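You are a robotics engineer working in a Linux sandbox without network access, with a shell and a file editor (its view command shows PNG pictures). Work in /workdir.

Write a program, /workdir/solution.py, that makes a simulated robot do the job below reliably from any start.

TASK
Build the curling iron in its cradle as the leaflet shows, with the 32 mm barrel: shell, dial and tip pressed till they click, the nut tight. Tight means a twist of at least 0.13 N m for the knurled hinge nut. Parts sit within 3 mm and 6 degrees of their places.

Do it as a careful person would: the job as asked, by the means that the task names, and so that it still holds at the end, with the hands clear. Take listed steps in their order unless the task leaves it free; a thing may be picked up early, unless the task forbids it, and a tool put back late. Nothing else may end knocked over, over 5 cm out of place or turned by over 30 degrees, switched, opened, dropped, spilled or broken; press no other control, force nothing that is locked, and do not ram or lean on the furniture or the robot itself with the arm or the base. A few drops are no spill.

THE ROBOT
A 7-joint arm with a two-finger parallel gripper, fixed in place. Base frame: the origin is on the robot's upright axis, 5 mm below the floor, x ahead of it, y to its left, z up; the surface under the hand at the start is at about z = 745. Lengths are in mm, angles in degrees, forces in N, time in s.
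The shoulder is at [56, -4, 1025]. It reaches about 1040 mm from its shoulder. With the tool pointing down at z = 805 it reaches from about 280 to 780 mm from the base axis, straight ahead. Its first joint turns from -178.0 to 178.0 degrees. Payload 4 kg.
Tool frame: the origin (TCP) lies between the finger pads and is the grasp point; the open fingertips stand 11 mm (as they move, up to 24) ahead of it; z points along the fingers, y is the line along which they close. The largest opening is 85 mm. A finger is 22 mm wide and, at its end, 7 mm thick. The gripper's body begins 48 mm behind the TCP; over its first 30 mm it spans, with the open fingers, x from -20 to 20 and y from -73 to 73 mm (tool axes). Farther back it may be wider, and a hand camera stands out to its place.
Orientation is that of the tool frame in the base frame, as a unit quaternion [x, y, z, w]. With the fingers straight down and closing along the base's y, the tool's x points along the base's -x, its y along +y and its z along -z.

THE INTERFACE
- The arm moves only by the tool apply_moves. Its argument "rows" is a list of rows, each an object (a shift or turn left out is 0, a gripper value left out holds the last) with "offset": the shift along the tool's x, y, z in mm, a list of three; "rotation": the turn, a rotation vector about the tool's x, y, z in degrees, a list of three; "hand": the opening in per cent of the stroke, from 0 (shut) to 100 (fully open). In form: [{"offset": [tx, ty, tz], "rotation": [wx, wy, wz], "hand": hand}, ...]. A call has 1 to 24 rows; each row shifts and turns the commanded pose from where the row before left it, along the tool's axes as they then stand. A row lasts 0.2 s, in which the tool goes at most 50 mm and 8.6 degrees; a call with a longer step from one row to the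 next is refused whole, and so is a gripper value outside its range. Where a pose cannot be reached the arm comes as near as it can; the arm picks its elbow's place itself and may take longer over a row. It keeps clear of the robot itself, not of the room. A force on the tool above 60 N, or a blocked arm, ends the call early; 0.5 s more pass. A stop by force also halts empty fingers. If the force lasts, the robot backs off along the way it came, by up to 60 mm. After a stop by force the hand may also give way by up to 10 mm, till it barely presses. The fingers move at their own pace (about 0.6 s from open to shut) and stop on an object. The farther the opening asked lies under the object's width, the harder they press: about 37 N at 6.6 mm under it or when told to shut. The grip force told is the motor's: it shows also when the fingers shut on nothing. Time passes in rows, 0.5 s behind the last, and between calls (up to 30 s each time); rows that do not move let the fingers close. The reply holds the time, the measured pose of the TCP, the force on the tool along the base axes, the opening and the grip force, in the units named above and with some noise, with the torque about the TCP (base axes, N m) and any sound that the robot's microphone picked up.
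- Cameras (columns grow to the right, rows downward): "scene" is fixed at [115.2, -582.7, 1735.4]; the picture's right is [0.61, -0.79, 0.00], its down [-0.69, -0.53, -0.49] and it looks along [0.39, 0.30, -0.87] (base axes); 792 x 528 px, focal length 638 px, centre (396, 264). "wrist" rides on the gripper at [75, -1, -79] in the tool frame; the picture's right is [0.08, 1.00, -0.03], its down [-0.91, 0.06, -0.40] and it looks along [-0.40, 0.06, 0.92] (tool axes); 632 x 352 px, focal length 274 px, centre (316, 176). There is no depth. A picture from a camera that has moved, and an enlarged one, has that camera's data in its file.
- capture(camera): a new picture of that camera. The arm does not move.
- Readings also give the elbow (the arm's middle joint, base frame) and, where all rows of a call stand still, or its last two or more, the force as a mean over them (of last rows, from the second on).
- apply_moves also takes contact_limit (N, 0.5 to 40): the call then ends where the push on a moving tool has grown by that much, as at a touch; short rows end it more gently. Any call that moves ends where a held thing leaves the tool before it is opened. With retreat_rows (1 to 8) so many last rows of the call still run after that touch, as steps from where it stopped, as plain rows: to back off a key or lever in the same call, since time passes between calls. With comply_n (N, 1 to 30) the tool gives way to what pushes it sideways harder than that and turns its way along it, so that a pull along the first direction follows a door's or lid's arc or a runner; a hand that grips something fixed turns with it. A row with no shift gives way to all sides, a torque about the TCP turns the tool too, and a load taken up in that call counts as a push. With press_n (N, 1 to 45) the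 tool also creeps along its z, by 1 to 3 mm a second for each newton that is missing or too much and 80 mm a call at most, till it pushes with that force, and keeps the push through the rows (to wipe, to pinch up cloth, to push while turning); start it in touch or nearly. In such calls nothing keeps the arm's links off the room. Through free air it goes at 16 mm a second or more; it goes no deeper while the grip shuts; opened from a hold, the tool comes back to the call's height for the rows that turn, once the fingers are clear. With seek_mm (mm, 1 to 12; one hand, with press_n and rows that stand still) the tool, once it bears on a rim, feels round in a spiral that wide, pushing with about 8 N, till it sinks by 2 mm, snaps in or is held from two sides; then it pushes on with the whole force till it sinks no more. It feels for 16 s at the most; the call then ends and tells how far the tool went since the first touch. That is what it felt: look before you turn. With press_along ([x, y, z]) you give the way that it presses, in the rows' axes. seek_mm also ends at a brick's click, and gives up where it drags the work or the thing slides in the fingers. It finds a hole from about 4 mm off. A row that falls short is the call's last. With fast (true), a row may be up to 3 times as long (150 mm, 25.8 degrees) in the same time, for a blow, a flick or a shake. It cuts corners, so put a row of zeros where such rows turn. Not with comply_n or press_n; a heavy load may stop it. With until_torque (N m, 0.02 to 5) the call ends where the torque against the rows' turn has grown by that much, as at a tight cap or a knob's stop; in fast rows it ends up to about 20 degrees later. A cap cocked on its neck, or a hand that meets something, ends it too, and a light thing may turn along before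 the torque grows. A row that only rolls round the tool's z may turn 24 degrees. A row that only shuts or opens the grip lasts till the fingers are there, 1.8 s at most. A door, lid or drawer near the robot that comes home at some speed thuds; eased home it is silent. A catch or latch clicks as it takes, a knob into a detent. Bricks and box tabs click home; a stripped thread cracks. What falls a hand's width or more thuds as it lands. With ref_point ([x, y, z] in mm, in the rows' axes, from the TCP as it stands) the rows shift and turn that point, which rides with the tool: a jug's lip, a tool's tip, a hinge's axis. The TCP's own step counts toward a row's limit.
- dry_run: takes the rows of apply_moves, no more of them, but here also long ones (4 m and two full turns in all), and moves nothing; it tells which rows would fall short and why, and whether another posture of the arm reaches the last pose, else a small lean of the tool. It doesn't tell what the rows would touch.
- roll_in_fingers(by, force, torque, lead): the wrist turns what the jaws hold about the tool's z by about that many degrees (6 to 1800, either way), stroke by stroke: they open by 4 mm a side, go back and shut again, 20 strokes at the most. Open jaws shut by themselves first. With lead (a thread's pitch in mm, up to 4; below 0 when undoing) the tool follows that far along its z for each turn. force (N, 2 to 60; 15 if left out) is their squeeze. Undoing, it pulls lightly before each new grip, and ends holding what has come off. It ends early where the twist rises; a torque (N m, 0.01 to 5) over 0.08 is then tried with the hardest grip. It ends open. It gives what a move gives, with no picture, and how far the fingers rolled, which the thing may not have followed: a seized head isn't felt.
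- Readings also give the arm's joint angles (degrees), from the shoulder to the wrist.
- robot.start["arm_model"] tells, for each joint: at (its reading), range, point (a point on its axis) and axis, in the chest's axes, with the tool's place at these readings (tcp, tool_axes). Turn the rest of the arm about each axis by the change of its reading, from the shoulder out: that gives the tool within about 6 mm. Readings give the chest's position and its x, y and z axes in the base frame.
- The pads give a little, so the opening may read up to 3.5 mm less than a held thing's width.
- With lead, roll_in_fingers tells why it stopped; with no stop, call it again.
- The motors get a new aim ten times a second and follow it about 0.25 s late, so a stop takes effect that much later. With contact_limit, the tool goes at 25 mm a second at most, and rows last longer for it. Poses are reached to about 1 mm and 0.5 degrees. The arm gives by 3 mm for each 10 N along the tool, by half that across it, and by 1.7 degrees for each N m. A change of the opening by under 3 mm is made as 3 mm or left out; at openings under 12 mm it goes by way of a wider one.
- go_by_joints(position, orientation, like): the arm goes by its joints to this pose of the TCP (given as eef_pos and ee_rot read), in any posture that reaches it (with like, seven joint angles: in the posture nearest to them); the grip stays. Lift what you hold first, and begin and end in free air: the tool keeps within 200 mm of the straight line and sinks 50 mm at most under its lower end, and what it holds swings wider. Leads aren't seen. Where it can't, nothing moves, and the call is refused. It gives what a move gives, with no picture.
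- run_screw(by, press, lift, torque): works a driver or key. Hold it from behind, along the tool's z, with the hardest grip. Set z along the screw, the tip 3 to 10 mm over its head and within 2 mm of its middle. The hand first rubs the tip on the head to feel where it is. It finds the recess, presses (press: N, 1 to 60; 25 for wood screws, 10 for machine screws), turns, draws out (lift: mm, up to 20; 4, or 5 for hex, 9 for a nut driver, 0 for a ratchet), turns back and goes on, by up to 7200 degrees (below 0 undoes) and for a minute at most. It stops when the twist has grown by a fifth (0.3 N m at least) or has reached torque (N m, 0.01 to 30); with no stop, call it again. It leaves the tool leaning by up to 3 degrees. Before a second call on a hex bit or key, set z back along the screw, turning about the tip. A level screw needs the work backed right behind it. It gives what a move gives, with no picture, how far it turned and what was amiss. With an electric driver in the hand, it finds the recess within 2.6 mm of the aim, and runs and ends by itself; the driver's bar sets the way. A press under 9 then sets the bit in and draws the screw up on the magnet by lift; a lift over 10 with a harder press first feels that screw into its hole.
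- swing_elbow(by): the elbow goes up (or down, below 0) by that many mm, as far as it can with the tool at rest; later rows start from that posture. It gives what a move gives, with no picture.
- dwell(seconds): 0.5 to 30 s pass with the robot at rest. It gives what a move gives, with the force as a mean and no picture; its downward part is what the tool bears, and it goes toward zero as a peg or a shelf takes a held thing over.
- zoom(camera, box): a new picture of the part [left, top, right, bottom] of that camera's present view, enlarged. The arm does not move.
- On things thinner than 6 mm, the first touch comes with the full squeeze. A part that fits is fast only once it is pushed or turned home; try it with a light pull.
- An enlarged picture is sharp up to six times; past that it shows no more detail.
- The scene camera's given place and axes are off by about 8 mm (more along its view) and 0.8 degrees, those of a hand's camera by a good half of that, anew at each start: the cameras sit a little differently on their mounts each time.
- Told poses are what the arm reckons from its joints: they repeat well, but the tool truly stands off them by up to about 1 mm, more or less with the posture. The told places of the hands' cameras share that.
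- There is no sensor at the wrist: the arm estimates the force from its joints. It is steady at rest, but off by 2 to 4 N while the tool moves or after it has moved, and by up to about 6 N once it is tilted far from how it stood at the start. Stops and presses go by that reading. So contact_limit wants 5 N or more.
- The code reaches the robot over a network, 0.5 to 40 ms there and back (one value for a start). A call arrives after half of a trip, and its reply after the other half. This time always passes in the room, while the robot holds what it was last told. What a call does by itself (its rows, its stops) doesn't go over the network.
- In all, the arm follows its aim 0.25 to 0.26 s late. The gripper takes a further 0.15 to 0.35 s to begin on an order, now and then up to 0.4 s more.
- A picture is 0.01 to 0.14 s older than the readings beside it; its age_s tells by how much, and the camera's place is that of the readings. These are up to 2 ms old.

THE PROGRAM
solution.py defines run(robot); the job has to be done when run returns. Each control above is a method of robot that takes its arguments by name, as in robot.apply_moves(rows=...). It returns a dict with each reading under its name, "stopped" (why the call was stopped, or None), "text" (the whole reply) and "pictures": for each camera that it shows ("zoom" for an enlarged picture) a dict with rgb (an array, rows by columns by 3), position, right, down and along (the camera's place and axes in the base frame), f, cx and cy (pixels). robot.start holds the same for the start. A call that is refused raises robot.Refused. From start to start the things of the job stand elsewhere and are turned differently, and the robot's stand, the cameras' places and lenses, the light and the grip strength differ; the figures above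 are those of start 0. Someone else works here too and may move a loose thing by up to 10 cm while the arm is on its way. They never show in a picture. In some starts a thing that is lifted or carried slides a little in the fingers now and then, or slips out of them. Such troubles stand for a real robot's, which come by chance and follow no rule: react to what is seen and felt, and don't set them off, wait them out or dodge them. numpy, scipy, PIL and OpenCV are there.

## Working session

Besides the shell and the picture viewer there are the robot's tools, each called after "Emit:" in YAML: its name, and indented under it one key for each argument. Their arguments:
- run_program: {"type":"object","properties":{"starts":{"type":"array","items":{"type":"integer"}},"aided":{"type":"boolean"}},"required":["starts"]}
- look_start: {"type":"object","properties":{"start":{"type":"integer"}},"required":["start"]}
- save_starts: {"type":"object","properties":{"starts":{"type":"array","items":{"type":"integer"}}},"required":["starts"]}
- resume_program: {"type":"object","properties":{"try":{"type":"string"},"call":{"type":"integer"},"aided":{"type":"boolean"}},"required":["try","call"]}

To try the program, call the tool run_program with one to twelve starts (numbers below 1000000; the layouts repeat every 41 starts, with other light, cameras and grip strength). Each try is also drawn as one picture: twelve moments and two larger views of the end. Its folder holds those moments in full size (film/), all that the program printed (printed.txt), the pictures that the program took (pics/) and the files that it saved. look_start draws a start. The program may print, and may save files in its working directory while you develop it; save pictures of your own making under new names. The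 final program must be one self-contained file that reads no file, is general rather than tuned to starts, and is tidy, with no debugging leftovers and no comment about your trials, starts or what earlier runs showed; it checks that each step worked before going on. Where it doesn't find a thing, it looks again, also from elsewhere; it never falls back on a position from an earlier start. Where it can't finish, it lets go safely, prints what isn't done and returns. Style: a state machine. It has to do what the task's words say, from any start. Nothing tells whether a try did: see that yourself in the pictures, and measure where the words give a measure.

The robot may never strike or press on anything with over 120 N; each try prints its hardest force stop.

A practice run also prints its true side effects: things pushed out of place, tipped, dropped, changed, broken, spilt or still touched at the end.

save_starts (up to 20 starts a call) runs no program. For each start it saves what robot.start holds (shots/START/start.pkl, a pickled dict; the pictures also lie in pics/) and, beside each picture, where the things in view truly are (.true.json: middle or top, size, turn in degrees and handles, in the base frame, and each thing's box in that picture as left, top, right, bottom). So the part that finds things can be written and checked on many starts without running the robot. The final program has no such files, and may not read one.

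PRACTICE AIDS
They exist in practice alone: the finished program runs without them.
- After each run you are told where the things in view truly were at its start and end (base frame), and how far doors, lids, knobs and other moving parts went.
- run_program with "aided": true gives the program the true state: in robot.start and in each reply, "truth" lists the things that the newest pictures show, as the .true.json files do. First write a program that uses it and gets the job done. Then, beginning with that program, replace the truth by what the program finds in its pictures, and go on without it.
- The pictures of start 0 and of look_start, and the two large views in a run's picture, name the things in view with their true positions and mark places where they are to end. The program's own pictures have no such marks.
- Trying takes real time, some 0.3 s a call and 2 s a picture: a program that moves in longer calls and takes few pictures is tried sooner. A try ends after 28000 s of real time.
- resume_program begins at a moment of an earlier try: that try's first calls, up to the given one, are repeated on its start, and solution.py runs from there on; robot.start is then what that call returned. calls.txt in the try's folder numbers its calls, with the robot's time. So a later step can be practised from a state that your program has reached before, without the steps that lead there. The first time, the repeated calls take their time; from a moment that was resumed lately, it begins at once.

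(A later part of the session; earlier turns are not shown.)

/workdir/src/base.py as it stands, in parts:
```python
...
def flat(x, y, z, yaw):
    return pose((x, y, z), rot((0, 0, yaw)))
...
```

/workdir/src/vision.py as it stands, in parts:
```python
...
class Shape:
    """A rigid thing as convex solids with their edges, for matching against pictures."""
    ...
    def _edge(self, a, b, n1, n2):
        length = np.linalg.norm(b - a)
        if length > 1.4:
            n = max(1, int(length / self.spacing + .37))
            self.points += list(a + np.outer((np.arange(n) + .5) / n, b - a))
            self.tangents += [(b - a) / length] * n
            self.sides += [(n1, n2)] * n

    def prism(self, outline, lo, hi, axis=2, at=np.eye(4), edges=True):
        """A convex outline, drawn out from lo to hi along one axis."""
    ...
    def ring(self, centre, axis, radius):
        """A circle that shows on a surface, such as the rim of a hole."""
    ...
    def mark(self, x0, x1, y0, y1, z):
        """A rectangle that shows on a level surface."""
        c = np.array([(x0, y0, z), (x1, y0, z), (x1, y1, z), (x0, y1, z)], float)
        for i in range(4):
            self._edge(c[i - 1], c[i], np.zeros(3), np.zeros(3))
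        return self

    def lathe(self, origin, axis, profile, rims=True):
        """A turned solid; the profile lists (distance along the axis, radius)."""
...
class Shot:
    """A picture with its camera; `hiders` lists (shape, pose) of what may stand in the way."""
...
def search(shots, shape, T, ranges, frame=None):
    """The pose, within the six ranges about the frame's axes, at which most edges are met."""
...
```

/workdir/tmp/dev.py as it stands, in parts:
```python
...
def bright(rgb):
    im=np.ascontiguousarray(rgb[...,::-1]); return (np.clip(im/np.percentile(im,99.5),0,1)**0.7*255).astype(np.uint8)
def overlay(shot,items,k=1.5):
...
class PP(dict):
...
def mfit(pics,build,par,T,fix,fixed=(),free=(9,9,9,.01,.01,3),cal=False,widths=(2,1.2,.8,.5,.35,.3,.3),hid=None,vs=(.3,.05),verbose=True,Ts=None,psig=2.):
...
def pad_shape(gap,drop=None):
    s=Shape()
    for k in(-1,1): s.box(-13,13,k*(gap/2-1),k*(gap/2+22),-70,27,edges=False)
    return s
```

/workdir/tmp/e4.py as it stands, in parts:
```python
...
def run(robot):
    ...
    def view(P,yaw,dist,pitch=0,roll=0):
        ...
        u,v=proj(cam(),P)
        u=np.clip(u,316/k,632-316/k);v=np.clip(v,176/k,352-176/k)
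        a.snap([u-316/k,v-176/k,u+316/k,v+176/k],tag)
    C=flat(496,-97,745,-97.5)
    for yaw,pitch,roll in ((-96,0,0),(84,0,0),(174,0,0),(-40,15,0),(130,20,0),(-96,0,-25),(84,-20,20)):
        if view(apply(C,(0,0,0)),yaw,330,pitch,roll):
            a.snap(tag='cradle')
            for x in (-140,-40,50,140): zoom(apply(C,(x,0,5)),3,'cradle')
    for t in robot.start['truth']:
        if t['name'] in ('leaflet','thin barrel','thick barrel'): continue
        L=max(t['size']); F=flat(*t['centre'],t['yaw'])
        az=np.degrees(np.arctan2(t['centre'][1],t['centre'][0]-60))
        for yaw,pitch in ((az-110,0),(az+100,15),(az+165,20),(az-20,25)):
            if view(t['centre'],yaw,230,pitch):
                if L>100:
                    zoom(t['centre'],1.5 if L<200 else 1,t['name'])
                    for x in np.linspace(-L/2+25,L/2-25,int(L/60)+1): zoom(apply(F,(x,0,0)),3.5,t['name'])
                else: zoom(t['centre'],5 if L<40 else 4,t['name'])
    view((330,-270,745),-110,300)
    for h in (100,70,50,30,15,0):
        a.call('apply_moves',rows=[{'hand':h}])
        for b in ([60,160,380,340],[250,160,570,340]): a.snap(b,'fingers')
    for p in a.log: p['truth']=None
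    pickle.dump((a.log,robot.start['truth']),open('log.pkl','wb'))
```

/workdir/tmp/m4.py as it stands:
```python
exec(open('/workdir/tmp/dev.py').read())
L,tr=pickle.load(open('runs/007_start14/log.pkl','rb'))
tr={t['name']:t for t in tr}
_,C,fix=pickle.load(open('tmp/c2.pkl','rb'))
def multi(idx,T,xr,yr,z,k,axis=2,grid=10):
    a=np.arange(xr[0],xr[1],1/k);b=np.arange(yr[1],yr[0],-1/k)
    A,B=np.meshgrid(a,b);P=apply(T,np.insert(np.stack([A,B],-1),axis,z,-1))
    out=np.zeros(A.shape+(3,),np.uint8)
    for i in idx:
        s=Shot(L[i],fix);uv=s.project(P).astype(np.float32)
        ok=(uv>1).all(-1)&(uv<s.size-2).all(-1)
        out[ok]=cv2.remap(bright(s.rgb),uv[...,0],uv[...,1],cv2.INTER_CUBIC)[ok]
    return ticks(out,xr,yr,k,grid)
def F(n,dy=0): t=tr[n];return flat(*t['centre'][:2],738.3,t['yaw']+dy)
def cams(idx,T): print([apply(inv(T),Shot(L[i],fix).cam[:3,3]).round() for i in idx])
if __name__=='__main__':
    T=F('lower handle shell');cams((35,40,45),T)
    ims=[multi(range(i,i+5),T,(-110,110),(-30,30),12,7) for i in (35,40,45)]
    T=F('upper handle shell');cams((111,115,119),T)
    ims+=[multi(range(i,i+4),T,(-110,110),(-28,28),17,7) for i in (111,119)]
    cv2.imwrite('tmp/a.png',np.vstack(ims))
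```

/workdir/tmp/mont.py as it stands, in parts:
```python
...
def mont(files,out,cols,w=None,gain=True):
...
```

View /workdir/tmp/a.png

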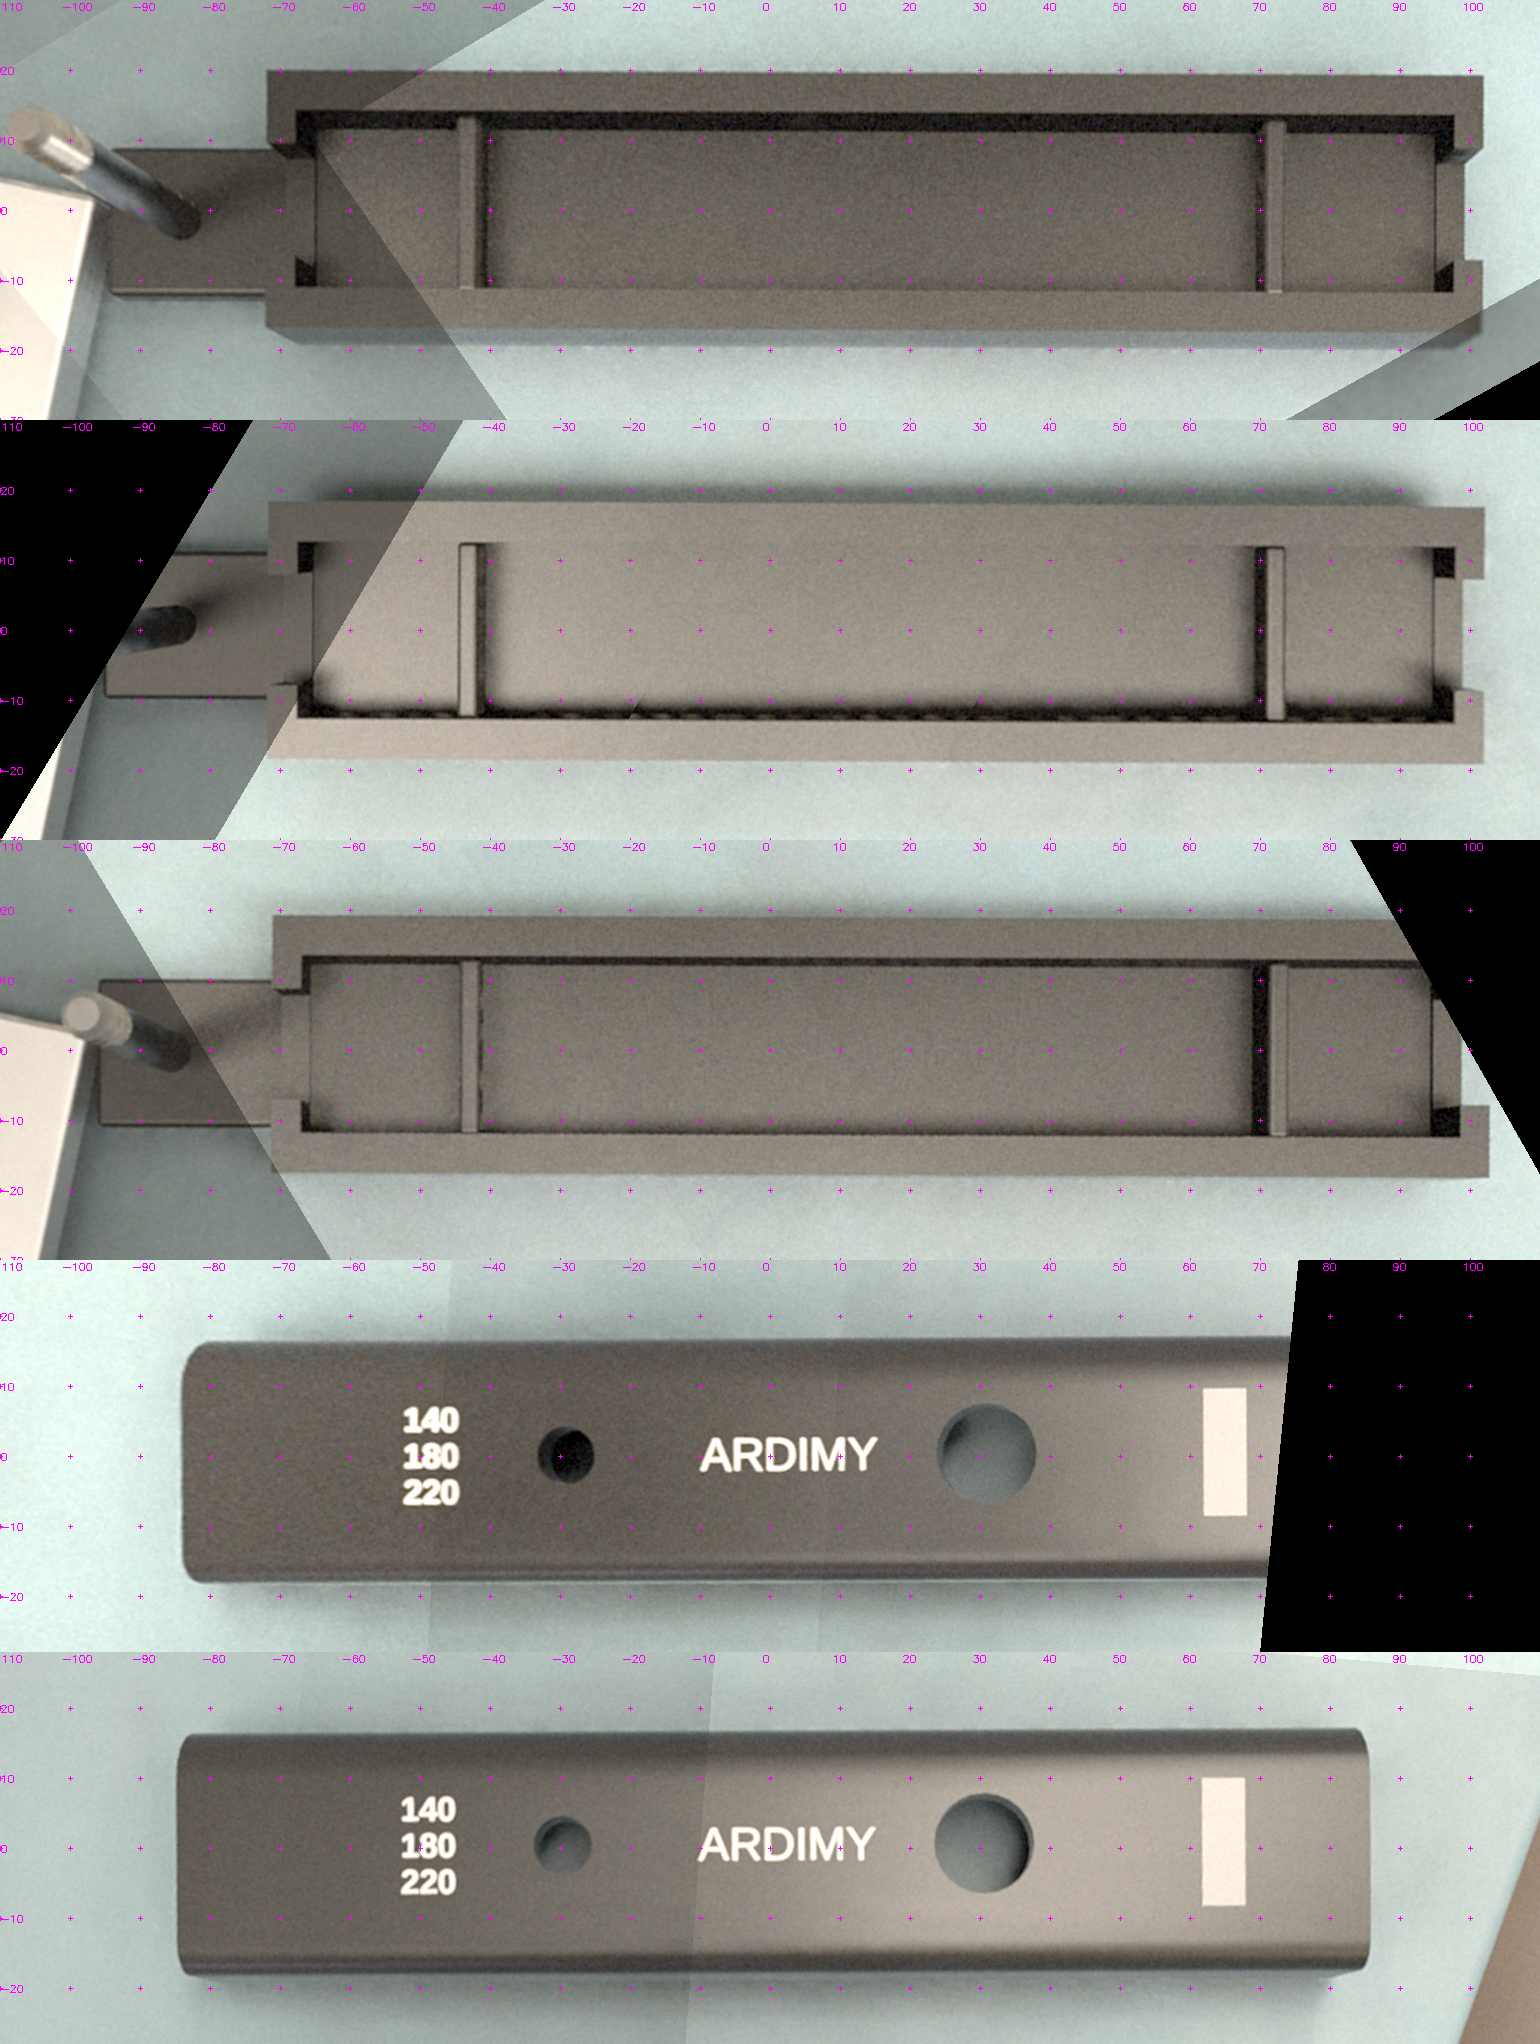

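```bash
cd /workdir; python3 - <<'E'
s=open('tmp/e4.py').read()
a=s.index("    C=flat(");b=s.index("    for t in robot.start")
s=s[:a]+s[b:]
s=s.replace("((az-110,0),(az+100,15),(az+165,20),(az-20,25))","((az-130,-28),(az-60,-25),(az+60,-25),(az+130,-28))").replace("view(t['centre'],yaw,230,pitch)","view(t['centre'],yaw,260,pitch)")
s=s.replace("5 if L<40 else 4","6 if L<40 else 5").replace("3.5,t['name']","4,t['name']")
a=s.index("    view((330");b=s.index("    for p in a.log")
s=s[:a]+s[b:]
open('tmp/e5.py','w').write(s)
E
cat src/base.py tmp/e5.py > solution.py
cat > tmp/m5.py <<'E'
exec(open('/workdir/tmp/m4.py').read().split("if __name")[0])
T=F('medium barrel',180);cams((50,55,60,65),T)
ims=[multi(range(i,i+5),T,(-110,110),(-25,25),30,7) for i in (55,)]
T=F('control board');cams((70,73,76,79),T)
ims+=[np.hstack([multi(range(73,76),T,(-60,60),(-20,20),2,7),multi([83],F('cord swivel'),(-30,30),(-20,20),17,7),multi([131],F('cool tip'),(-20,20),(-20,20),16,7)])]
T=F('iron clamp',180);cams((90,97,104),T)
ims+=[multi(range(97,104),T,(-170,50),(-45,45),24,7),multi(range(97,104),T,(-50,170),(-45,45),10,7)]
cv2.imwrite('tmp/a.png',np.vstack(ims))
E
python3 tmp/m5.py
```

```text
[array([ 67.,   6., 243.]), array([-13.,   4., 252.]), array([-17.,  11., 251.]), array([ 22., -31., 249.])]
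[array([ 57., -34., 243.]), array([ -7.,  12., 253.]), array([ -9.,  18., 253.]), array([ -1., -38., 250.])]
[array([ 39., -54., 240.]), array([ -2.,  14., 249.]), array([ -1.,  20., 249.])]
```

Emit:
run_program:
  starts: [14]
  aided: true

```text
start 14: the program ran to its end; ended at 225 s after 182 calls; force stops 0; side effects: none; picture: runs/008_start14/film.png
truly, at the start (base frame, mm): lower handle shell middle [537.0, -378.0, 763.0], turned -85.0 degrees; medium barrel middle [494.0, 256.0, 755.0], turned 84.0 degrees; control board middle [286.0, -389.0, 756.0], turned -150.0 degrees; cord swivel middle [443.0, -406.0, 747.0], turned 39.0 degrees; power button middle [388.0, 424.0, 748.0], turned -167.0 degrees; iron clamp middle [385.0, -132.0, 752.0], turned 91.0 degrees; upper handle shell middle [301.0, -514.0, 747.0], turned -167.0 degrees; heat dial middle [355.0, -403.0, 745.0], turned 147.0 degrees; knurled hinge nut middle [413.0, 93.0, 745.0], turned 130.0 degrees; cool tip middle [398.0, 364.0, 754.0], turned 175.0 degrees; leaflet middle [785.0, -172.0, 871.0], turned -102.0 degrees
truly, at the end (base frame, mm): lower handle shell middle [537.0, -378.0, 763.0], turned -85.0 degrees; medium barrel middle [494.0, 256.0, 755.0], turned 84.0 degrees; control board middle [286.0, -389.0, 756.0], turned -150.0 degrees; cord swivel middle [443.0, -406.0, 747.0], turned 39.0 degrees; power button middle [388.0, 424.0, 748.0], turned -167.0 degrees; iron clamp middle [385.0, -132.0, 752.0], turned 91.0 degrees; upper handle shell middle [301.0, -514.0, 747.0], turned -167.0 degrees; heat dial middle [355.0, -403.0, 745.0], turned 147.0 degrees; knurled hinge nut middle [413.0, 93.0, 745.0], turned 130.0 degrees; cool tip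 middle [398.0, 364.0, 754.0], turned 175.0 degrees; thin barrel middle [440.0, 269.0, 753.0], turned 83.0 degrees; thick barrel middle [635.0, 271.0, 758.0], turned 59.0 degrees
no [537.0, -378.0, 763.0] -98.39516450324604 'NoneType' object has no attribute 'tolist'
no [537.0, -378.0, 763.0] 21.60483549675397 'NoneType' object has no attribute 'tolist'
```

View /workdir/tmp/a.png

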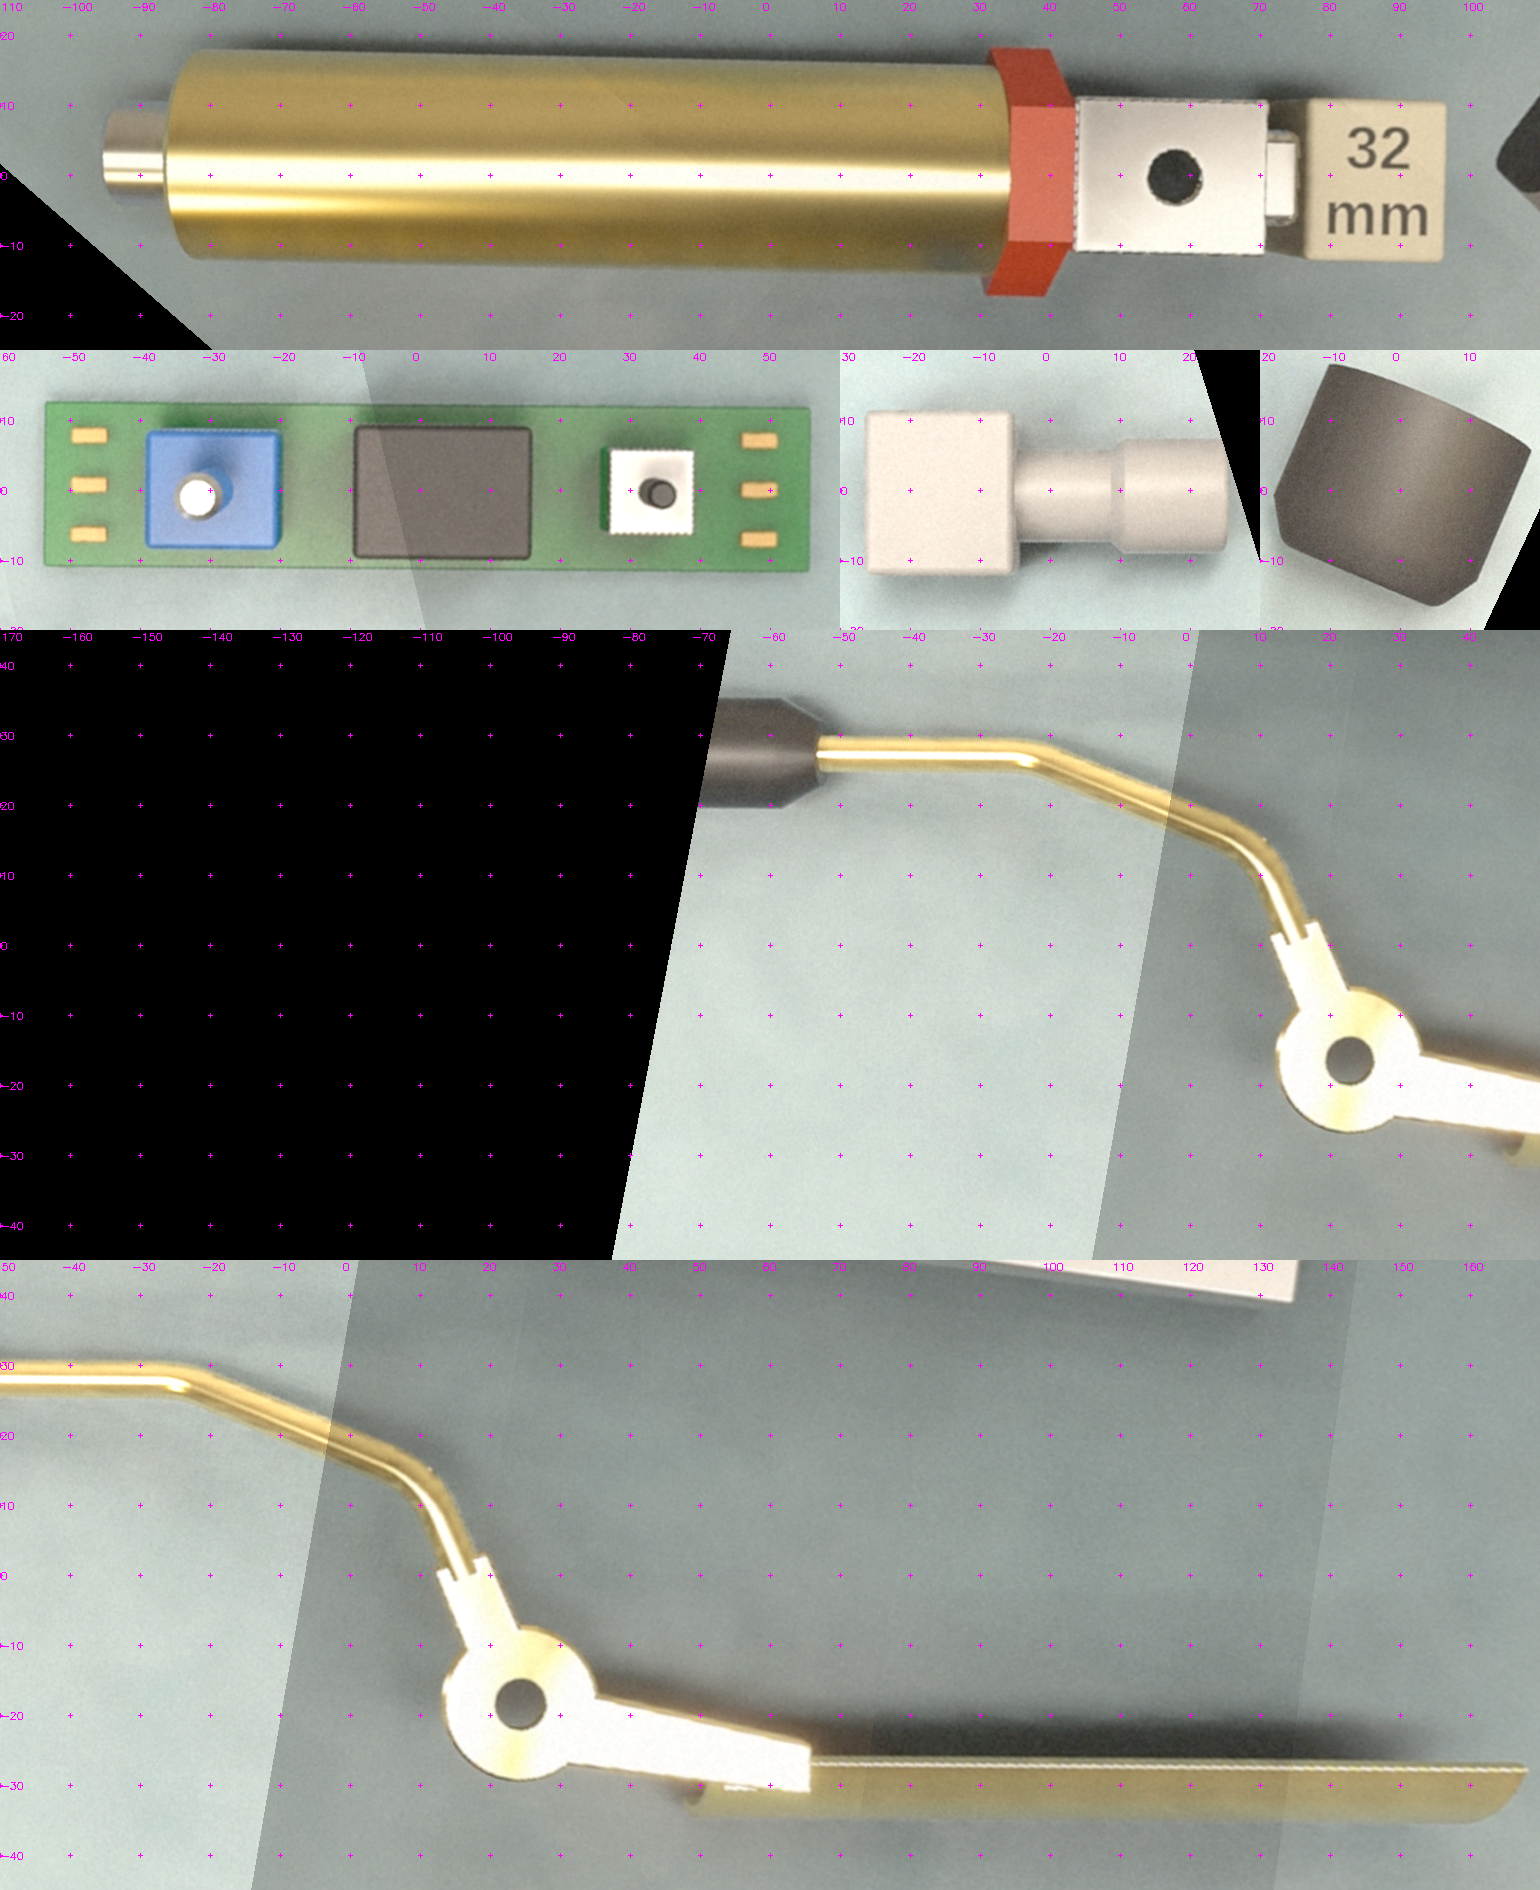

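```bash
cd /workdir; sed -i "s#^tr={t#L=L+pickle.load(open('runs/008_start14/log.pkl','rb'))[0]\ntr={t#" tmp/m4.py; cat > tmp/m5.py <<'E'
exec(open('/workdir/tmp/m4.py').read().split("if __name")[0])
import collections
d=collections.defaultdict(list)
for i,p in enumerate(L[146:]): d[p['tag']].append(i+146)
print({k:(v[0],v[-1]) for k,v in d.items()})
def crop(i,w=316): 
    return bright(L[i]['rgb'])[26:326,316-w//2:316+w//2]
r1=np.hstack([crop(i) for i in d['power button'][:2]+d['heat dial'][:2]+d['knurled hinge nut'][:2]])
r2=np.hstack([crop(i) for i in d['cool tip']+d['cord swivel'][:2]])
b=d['medium barrel'];c=d['control board'];u=d['upper handle shell'];l=d['lower handle shell']
r3=np.hstack([crop(i,632) for i in (b[6],b[11],b[9])])
r4=np.hstack([crop(i,632) for i in (c[1],c[8],u[3])])
r5=np.hstack([crop(i,632) for i in (u[9],l[1],l[9])])
cv2.imwrite('tmp/a.png',np.vstack([r1,r2,r3,r4,r5]))
E
python3 tmp/m5.py
```

```text
{'lower handle shell': (146, 155), 'medium barrel': (156, 175), 'control board': (176, 187), 'cord swivel': (188, 191), 'power button': (192, 195), 'iron clamp': (196, 223), 'upper handle shell': (224, 239), 'heat dial': (240, 243), 'knurled hinge nut': (244, 247), 'cool tip': (248, 251)}
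```

View /workdir/tmp/a.png

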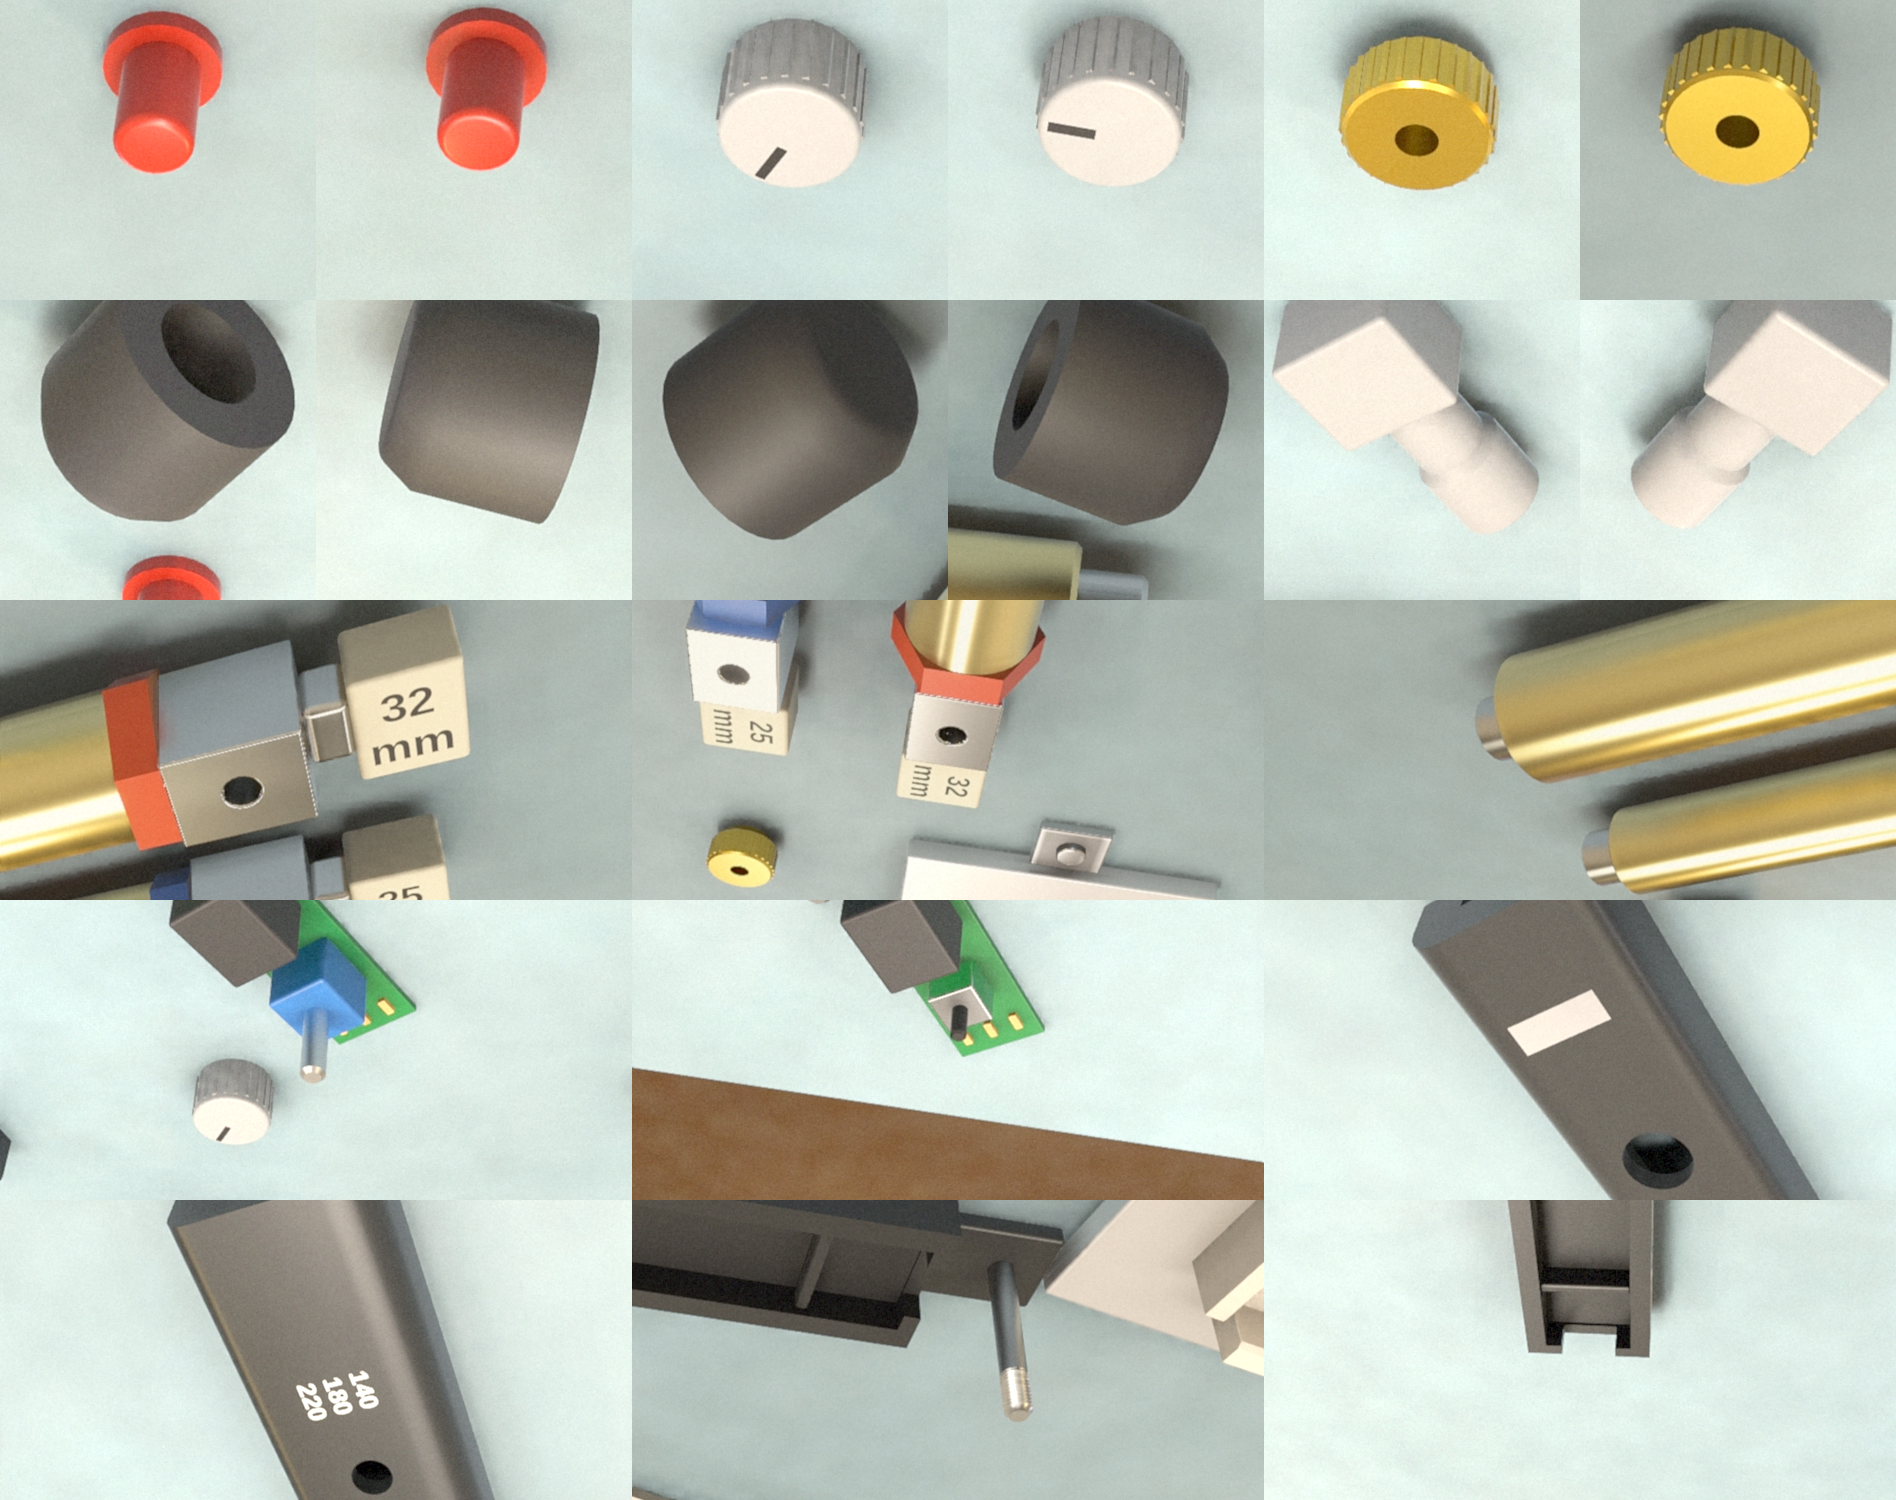

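```bash
cd /workdir; cat > tmp/m6.py <<'E'
exec(open('/workdir/tmp/m4.py').read().split("if __name")[0])
X,Z=(1,0,0),(0,0,1)
def lower(p):
    s=Shape(1.5)
    s.box(-p.L+p.e,p.L-p.e,-p.wi,p.wi,0,p.fz)
    for k in(-1,1):
        s.box(-p.L,p.L,k*p.wi,k*p.w,0,p.h)
        s.box(k*p.L,k*(p.L-p.e),-p.ny,p.ny,0,p.nz if k>0 else p.nz0)
        for j in(-1,1): s.box(j*p.L,j*(p.L-p.e),k*p.ny,k*p.wi,0,p.h)
    s.box(p.r0,p.r1,-p.wi,p.wi,p.fz,p.rz).box(p.r2,p.r3,-p.wi,p.wi,p.fz,p.rz)
    s.box(p.t0,-p.L,-p.ty,p.ty,0,p.tz)
    s.lathe((p.sx,0,0),Z,[(p.tz,p.sr),(p.sz-p.sc,p.sr),(p.sz,p.sr-p.sc)])
    return s
def upper(p):
    s=Shape(1.5)
    s.prism([(-p.w,0),(p.w,0),(p.w,p.h-p.r),(p.w-p.r*.29,p.h-p.r*.29),(p.w-p.r,p.h),(p.r-p.w,p.h),(p.r*.29-p.w,p.h-p.r*.29),(-p.w,p.h-p.r)],-p.L,p.L,0,edges=False)
    for k in(-1,1):
        s.lathe((0,k*(p.w-p.r),p.h-p.r),X,[(-p.L,p.r),(p.L,p.r)],rims=False)
        s._edge(np.array((k*p.L,p.r-p.w,p.h)),np.array((k*p.L,p.w-p.r,p.h)),np.zeros(3),np.zeros(3))
        for j in(-1,1): s._edge(np.array((k*p.L,j*p.w,0)),np.array((k*p.L,j*p.w,p.h-p.r)),np.zeros(3),np.zeros(3))
        s._edge(np.array((-p.L,k*p.w,0.)),np.array((p.L,k*p.w,0.)),np.zeros(3),np.zeros(3))
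    s.ring((p.x1,0,p.h),Z,p.r1).ring((p.x2,0,p.h),Z,p.r2).mark(p.m0,p.m1,-p.my,p.my,p.h+p.mz)
    return s
def barrel(p):
    s=Shape(1.5);o=(0,0,p.az)
    s.box(p.b0,p.b1,-p.by,p.by,p.bz0,p.bz1).ring((0,0,p.bz1),Z,p.hr)
    s.prism([(p.R*np.cos(a),p.az+p.R*np.sin(a)) for a in np.arange(6)*np.pi/3],p.c0,p.b0,0)
    s.lathe(o,X,[(p.t0,p.tr-1),(p.t0+1,p.tr),(p.c0,p.tr)]).lathe(o,X,[(p.s0,p.sr),(p.t0,p.sr)])
    s.box(p.b1,p.p0,-p.ny,p.ny,p.nz0,p.nz1).box(p.p0,p.p1,-p.py,p.py,p.pz0,p.pz1)
    return s
def board(p):
    s=Shape(1.5)
    s.box(-p.L,p.L,-p.w,p.w,0,p.t)
    s.box(p.px-p.pl,p.px+p.pl,-p.pw,p.pw,p.t,p.pz).lathe((p.px,0,0),Z,[(p.pz,p.sr),(p.sz-1,p.sr),(p.sz,p.sr-1)])
    s.box(p.r0,p.r1,-p.rw,p.rw,p.t,p.rz)
    s.box(p.kx-p.kw,p.kx+p.kw,-p.kw,p.kw,p.t,p.kz).lathe((p.kx,0,0),Z,[(p.kz,p.kr),(p.kt,p.kr)])
    for k in(-1,1):
        for y in(-p.gy,0,p.gy): s.mark(k*p.g0,k*p.g1,y-p.gw,y+p.gw,p.t+.3)
    return s
def swivel(p):
    return Shape(1.5).box(-p.L,p.L,-p.w,p.w,0,p.h).lathe((0,0,p.az),X,[(p.L,p.r0),(p.x0,p.r0),(p.x1,p.r1),(p.x2,p.r1)])
def button(p): return Shape(1).lathe((0,0,0),Z,[(0,p.R),(p.t,p.R),(p.t,p.r),(p.h-1,p.r),(p.h,p.r-1)])
def dial(p): return Shape(1).lathe((0,0,0),Z,[(0,p.R),(p.h,p.R)])
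def nut(p): return Shape(1).lathe((0,0,0),Z,[(p.z0,p.R),(p.h-p.c,p.R),(p.h,p.R-p.c)]).ring((0,0,p.h),Z,p.r)
def tip(p): return Shape(1).lathe((0,0,p.R),X,[(-p.L,p.r),(p.x,p.R),(p.L,p.R)]).ring((p.L,0,p.R),X,p.hr)
def clamp(p):
    s=Shape(1.5)
    s.lathe((0,0,0),Z,[(p.z0,p.R),(p.z1,p.R)]).ring((0,0,p.z1),Z,p.r)
    s.lathe((0,p.hy,p.hz),X,[(p.h0,p.hr0),(p.h1,p.hr),(p.h2,p.hr),(p.h3,p.hr1)])
    W=[(p.ax,p.ay,p.az),(p.bx,p.by,p.bz),(p.cx,p.hy,p.hz),(p.h0,p.hy,p.hz)]
    for a,b in zip(W,W[1:]): s.rod(a,b,p.wr)
    s.prism([(p.a0x,p.a0y),(p.a1x,p.a1y),(p.a1x,p.a2y),(p.a0x,p.a3y)],p.z0,p.z1)
    s.box(9,p.nl,-p.nw,p.nw,p.z0,p.z1,at=flat(0,0,0,p.na))
    A=np.radians(np.linspace(p.s0,p.s1,5))
    for a,b in zip(A,A[1:]):
        s.prism([(r*np.cos(t),p.sz+r*np.sin(t)) for r,t in((p.sr,a),(p.sr,b),(p.sr-p.st,b),(p.sr-p.st,a))],p.sx0,p.sx1,0,edges=False)
        for x in(p.sx0,p.sx1): s._edge(*[np.array((x,p.sr*np.cos(t),p.sz+p.sr*np.sin(t))) for t in(a,b)],np.zeros(3),np.zeros(3))
    for r,t in((p.sr,A[0]),(p.sr,A[-1]),(p.sr-p.st,A[-1]),(p.sr-p.st,A[0])): s._edge(*[np.array((x,r*np.cos(t),p.sz+r*np.sin(t))) for x in(p.sx0,p.sx1)],np.zeros(3),np.zeros(3))
    return s
P={
'lower handle shell':(lower,dict(L=85,e=4,wi=12.3,w=18,fz=4,h=17,ny=8,nz=8,nz0=8,r0=-57.5,r1=-55,r2=55.5,r3=58,rz=12,t0=-112,ty=11,tz=4,sx=-100,sr=3,sz=49,sc=.8),flat(14,0,0,0),('h',)),
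'upper handle shell':(upper,dict(L=85,w=18,h=17,r=5,x1=-30,r1=4,x2=30.5,r2=7,m0=62,m1=68,my=9,mz=.2),np.eye(4),('h',)),
'medium barrel':(barrel,dict(az=16.5,b0=-14,b1=13,by=11,bz0=3,bz1=32,hr=3.7,R=19,c0=-23,t0=-143,tr=16,s0=-157,sr=8,p0=19,p1=39,ny=6,nz0=10,nz1=24,py=11.7,pz0=4,pz1=25),flat(0,0,0,180)@flat(59,0,0,0),('az','bz0','pz0','nz0')),
'control board':(board,dict(L=54.5,w=12,t=1.6,px=-30,pl=9,pw=8,pz=16,sr=3,sz=36,r0=-9,r1=14,rw=9,rz=19,kx=30,kw=5.7,kz=12,kr=2,kt=19,gy=7,g0=45.5,g1=50.5,gw=1.1),np.eye(4),('t',)),
'cord swivel':(swivel,dict(L=10.5,w=11.7,h=18,az=9,r0=7,x0=24.5,x1=26,r1=8.4,x2=41.5),flat(-15.5,0,0,0),('h',)),
'power button':(button,dict(R=8.5,t=2.5,r=5.6,h=19),np.eye(4),('h',)),
'heat dial':(dial,dict(R=10.5,h=14),np.eye(4),('h',)),
'knurled hinge nut':(nut,dict(R=11,z0=4,h=14,c=.8,r=3),np.eye(4),('h',)),
'cool tip':(tip,dict(R=15.5,L=13,x=-7,r=11.5,hr=8.3),flat(0,0,0,68),()),
'iron clamp':(clamp,dict(z0=24,z1=27,R=10,r=3.5,hy=-44,hz=8,h0=76,h1=82,h2=175,h3=181,hr=8,hr0=4.5,hr1=5,ax=7,ay=-16,az=25,bx=14,by=-31,bz=22,cx=46,wr=2.5,a0x=-8,a0y=-1.5,a1x=-39,a1y=6,a2y=12,a3y=7.5,nl=19,nw=3.5,na=-66,s0=-25,s1=62,sr=18,sz=8,st=1.5,sx0=-137,sx1=-23),flat(-23,16.5,0,0),()),
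}
hid=lambda p:[(pad_shape(85),p['T'])]
import sys
res=pickle.load(open('tmp/parts.pkl','rb')) if os.path.exists('tmp/parts.pkl') else {}
ims=[]
for n,(b,par,off,fx) in P.items():
    if sys.argv[1:] and not any(a in n for a in sys.argv[1:]): continue
    pics=[p for p in L if p['tag']==n and p['f']>500]
    print(n)
    T=F(n)@off
    T=search([Shot(p,fix) for p in pics[:5]],b(PP(par)),T,(3,3,0,0,0,3 if n not in('power button','heat dial','knurled hinge nut') else 0))
    tilt=1 if n in('medium barrel','cord swivel','iron clamp') else .1
    par,T,_,Tv=mfit(pics,b,par,T,fix,fx,free=(3,3,.7,tilt,tilt,3),hid=hid,widths=(1.2,1,.8,.6,.5,.4,.3,.25,.2),vs=(.3,.1))
    res[n]=(dict(par),T)
    k={'lower handle shell':(-7,-2),'upper handle shell':(-3,-6),'medium barrel':(-12,-9),'control board':(-2,-5),'iron clamp':(-3,-4,-9,-10)}.get(n,(-1,))
    ims+=[overlay(Shot(pics[i],fix),[(b(PP(par)),Tv[i])],1) for i in k]
pickle.dump(res,open('tmp/parts.pkl','wb'))
mont(ims,'tmp/a.png',3,gain=False)
E
time python3 tmp/m6.py | grep -v '^view'
```

```text
lower handle shell
share 0.87 pose [ 538.38 -392.84  738.04  -85.25   -0.02   -0.  ] fix [0.34 6.88 0.52] [-0.07 -0.04 -0.24]
L=85.19, e=4.05, wi=12.43, w=18.02, fz=8.35, ny=7.89, nz=9.27(±0.2), nz0=9.37(±0.3), r0=-56.43, r1=-56.42, r2=55.32, r3=57.62(±0.2), rz=14.80(±0.2), t0=-112.76(±0.3), ty=10.70, tz=4.76(±0.2), sx=-102.33(±0.2), sr=2.97, sz=49.17(±0.3), sc=1.01(±0.2)
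upper handle shell
share 0.84 pose [ 300.34 -514.67  738.27 -166.72   -0.01   -0.  ] fix [0.34 6.88 0.52] [-0.07 -0.04 -0.24]
L=85.13, w=17.80, r=7.92(±0.3), x1=-30.04(±0.2), r1=3.96, x2=30.05, r2=7.02, m0=60.96(±0.2), m1=67.24(±0.2), my=9.15, mz=0.46(±0.2)
medium barrel
share 0.90 pose [488.   199.64 738.06 -97.26  -0.16   0.17] fix [0.34 6.88 0.52] [-0.07 -0.04 -0.24]
b0=-13.99, b1=12.87, by=10.66, bz1=33.30, hr=3.59, R=18.81, c0=-23.08, t0=-143.31(±0.2), tr=16.01, s0=-154.44(±0.3), sr=7.90(±0.2), p0=21.82, p1=42.10(±0.2), ny=5.43, nz1=22.49(±0.3), py=11.70, pz1=24.72(±0.2)
control board
share 0.91 pose [ 285.51 -389.86  738.8  -150.44    0.02    0.01] fix [0.34 6.88 0.52] [-0.07 -0.04 -0.24]
L=54.71, w=11.82, px=-29.61, pl=8.82, pw=7.84, pz=15.90(±0.2), sr=3.00, sz=35.32(±0.2), r0=-9.97, r1=13.23, rw=8.68, rz=18.57, kx=30.53, kw=5.79, kz=11.05(±0.2), kr=1.83, kt=19.64(±0.3), gy=7.02, g0=44.93(±0.2), g1=50.81(±0.3), gw=0.97
cord swivel
share 0.83 pose [ 430.9  -416.29  737.52   39.02    0.52   -0.28] fix [0.34 6.88 0.52] [-0.07 -0.04 -0.24]
L=10.27, w=11.53, az=9.80(±0.3), r0=6.86, x0=24.42(±0.2), x1=26.36(±0.2), r1=8.48, x2=41.00(±0.2)
power button
share 0.92 pose [ 388.98  423.88  738.41 -167.      0.01   -0.  ] fix [0.34 6.88 0.52] [-0.07 -0.04 -0.24]
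R=8.99, t=2.80(±0.2), r=5.89
heat dial
share 0.91 pose [ 355.27 -403.64  737.9   147.01    0.     -0.  ] fix [0.34 6.88 0.52] [-0.07 -0.04 -0.24]
R=10.34
knurled hinge nut
share 0.95 pose [413.93  92.94 738.11 130.     0.     0.01] fix [0.34 6.88 0.52] [-0.07 -0.04 -0.24]
R=10.48, z0=3.62(±0.2), c=0.01, r=3.12
cool tip
share 0.87 pose [ 398.65  364.36  737.97 -117.94    0.03   -0.  ] fix [0.34 6.88 0.52] [-0.07 -0.04 -0.24]
R=15.76, L=12.92, x=-7.39, r=11.63, hr=8.35(±0.2)
iron clamp
share 0.73 pose [ 368.55 -154.77  737.99   90.49   -0.02    1.21] fix [0.34 6.88 0.52] [-0.07 -0.04 -0.24]
z0=25.04(±0.6), z1=25.05(±0.6), R=9.99, r=3.44, hy=-44.34, hz=9.41(±0.6), h0=77.80(±0.2), h1=85.09(±0.2), h2=176.98(±0.6), h3=183.30(±0.6), hr=8.45, hr0=3.78(±0.2), hr1=5.88(±0.4), ax=5.87(±1.0), ay=-16.61(±1.7), az=24.28(±0.7), bx=14.27(±0.3), by=-30.56(±0.2), bz=23.03(±0.6), cx=46.99(±0.3), wr=2.69, a0x=-6.69(±0.5), a0y=-1.65(±0.2), a1x=-38.94(±0.2), a1y=5.40, a2y=11.53, a3y=7.70, nl=20.81(±0.3), nw=3.65, na=-66.62(±0.3), s0=-18.05(±0.7), s1=62.29(±0.3), sr=18.23, sz=4.64(±0.6), st=0.00, sx0=-137.52(±0.6), sx1=-23.73(±0.3)
real	0m44.422s
user	0m54.072s
sys	0m0.364s
```

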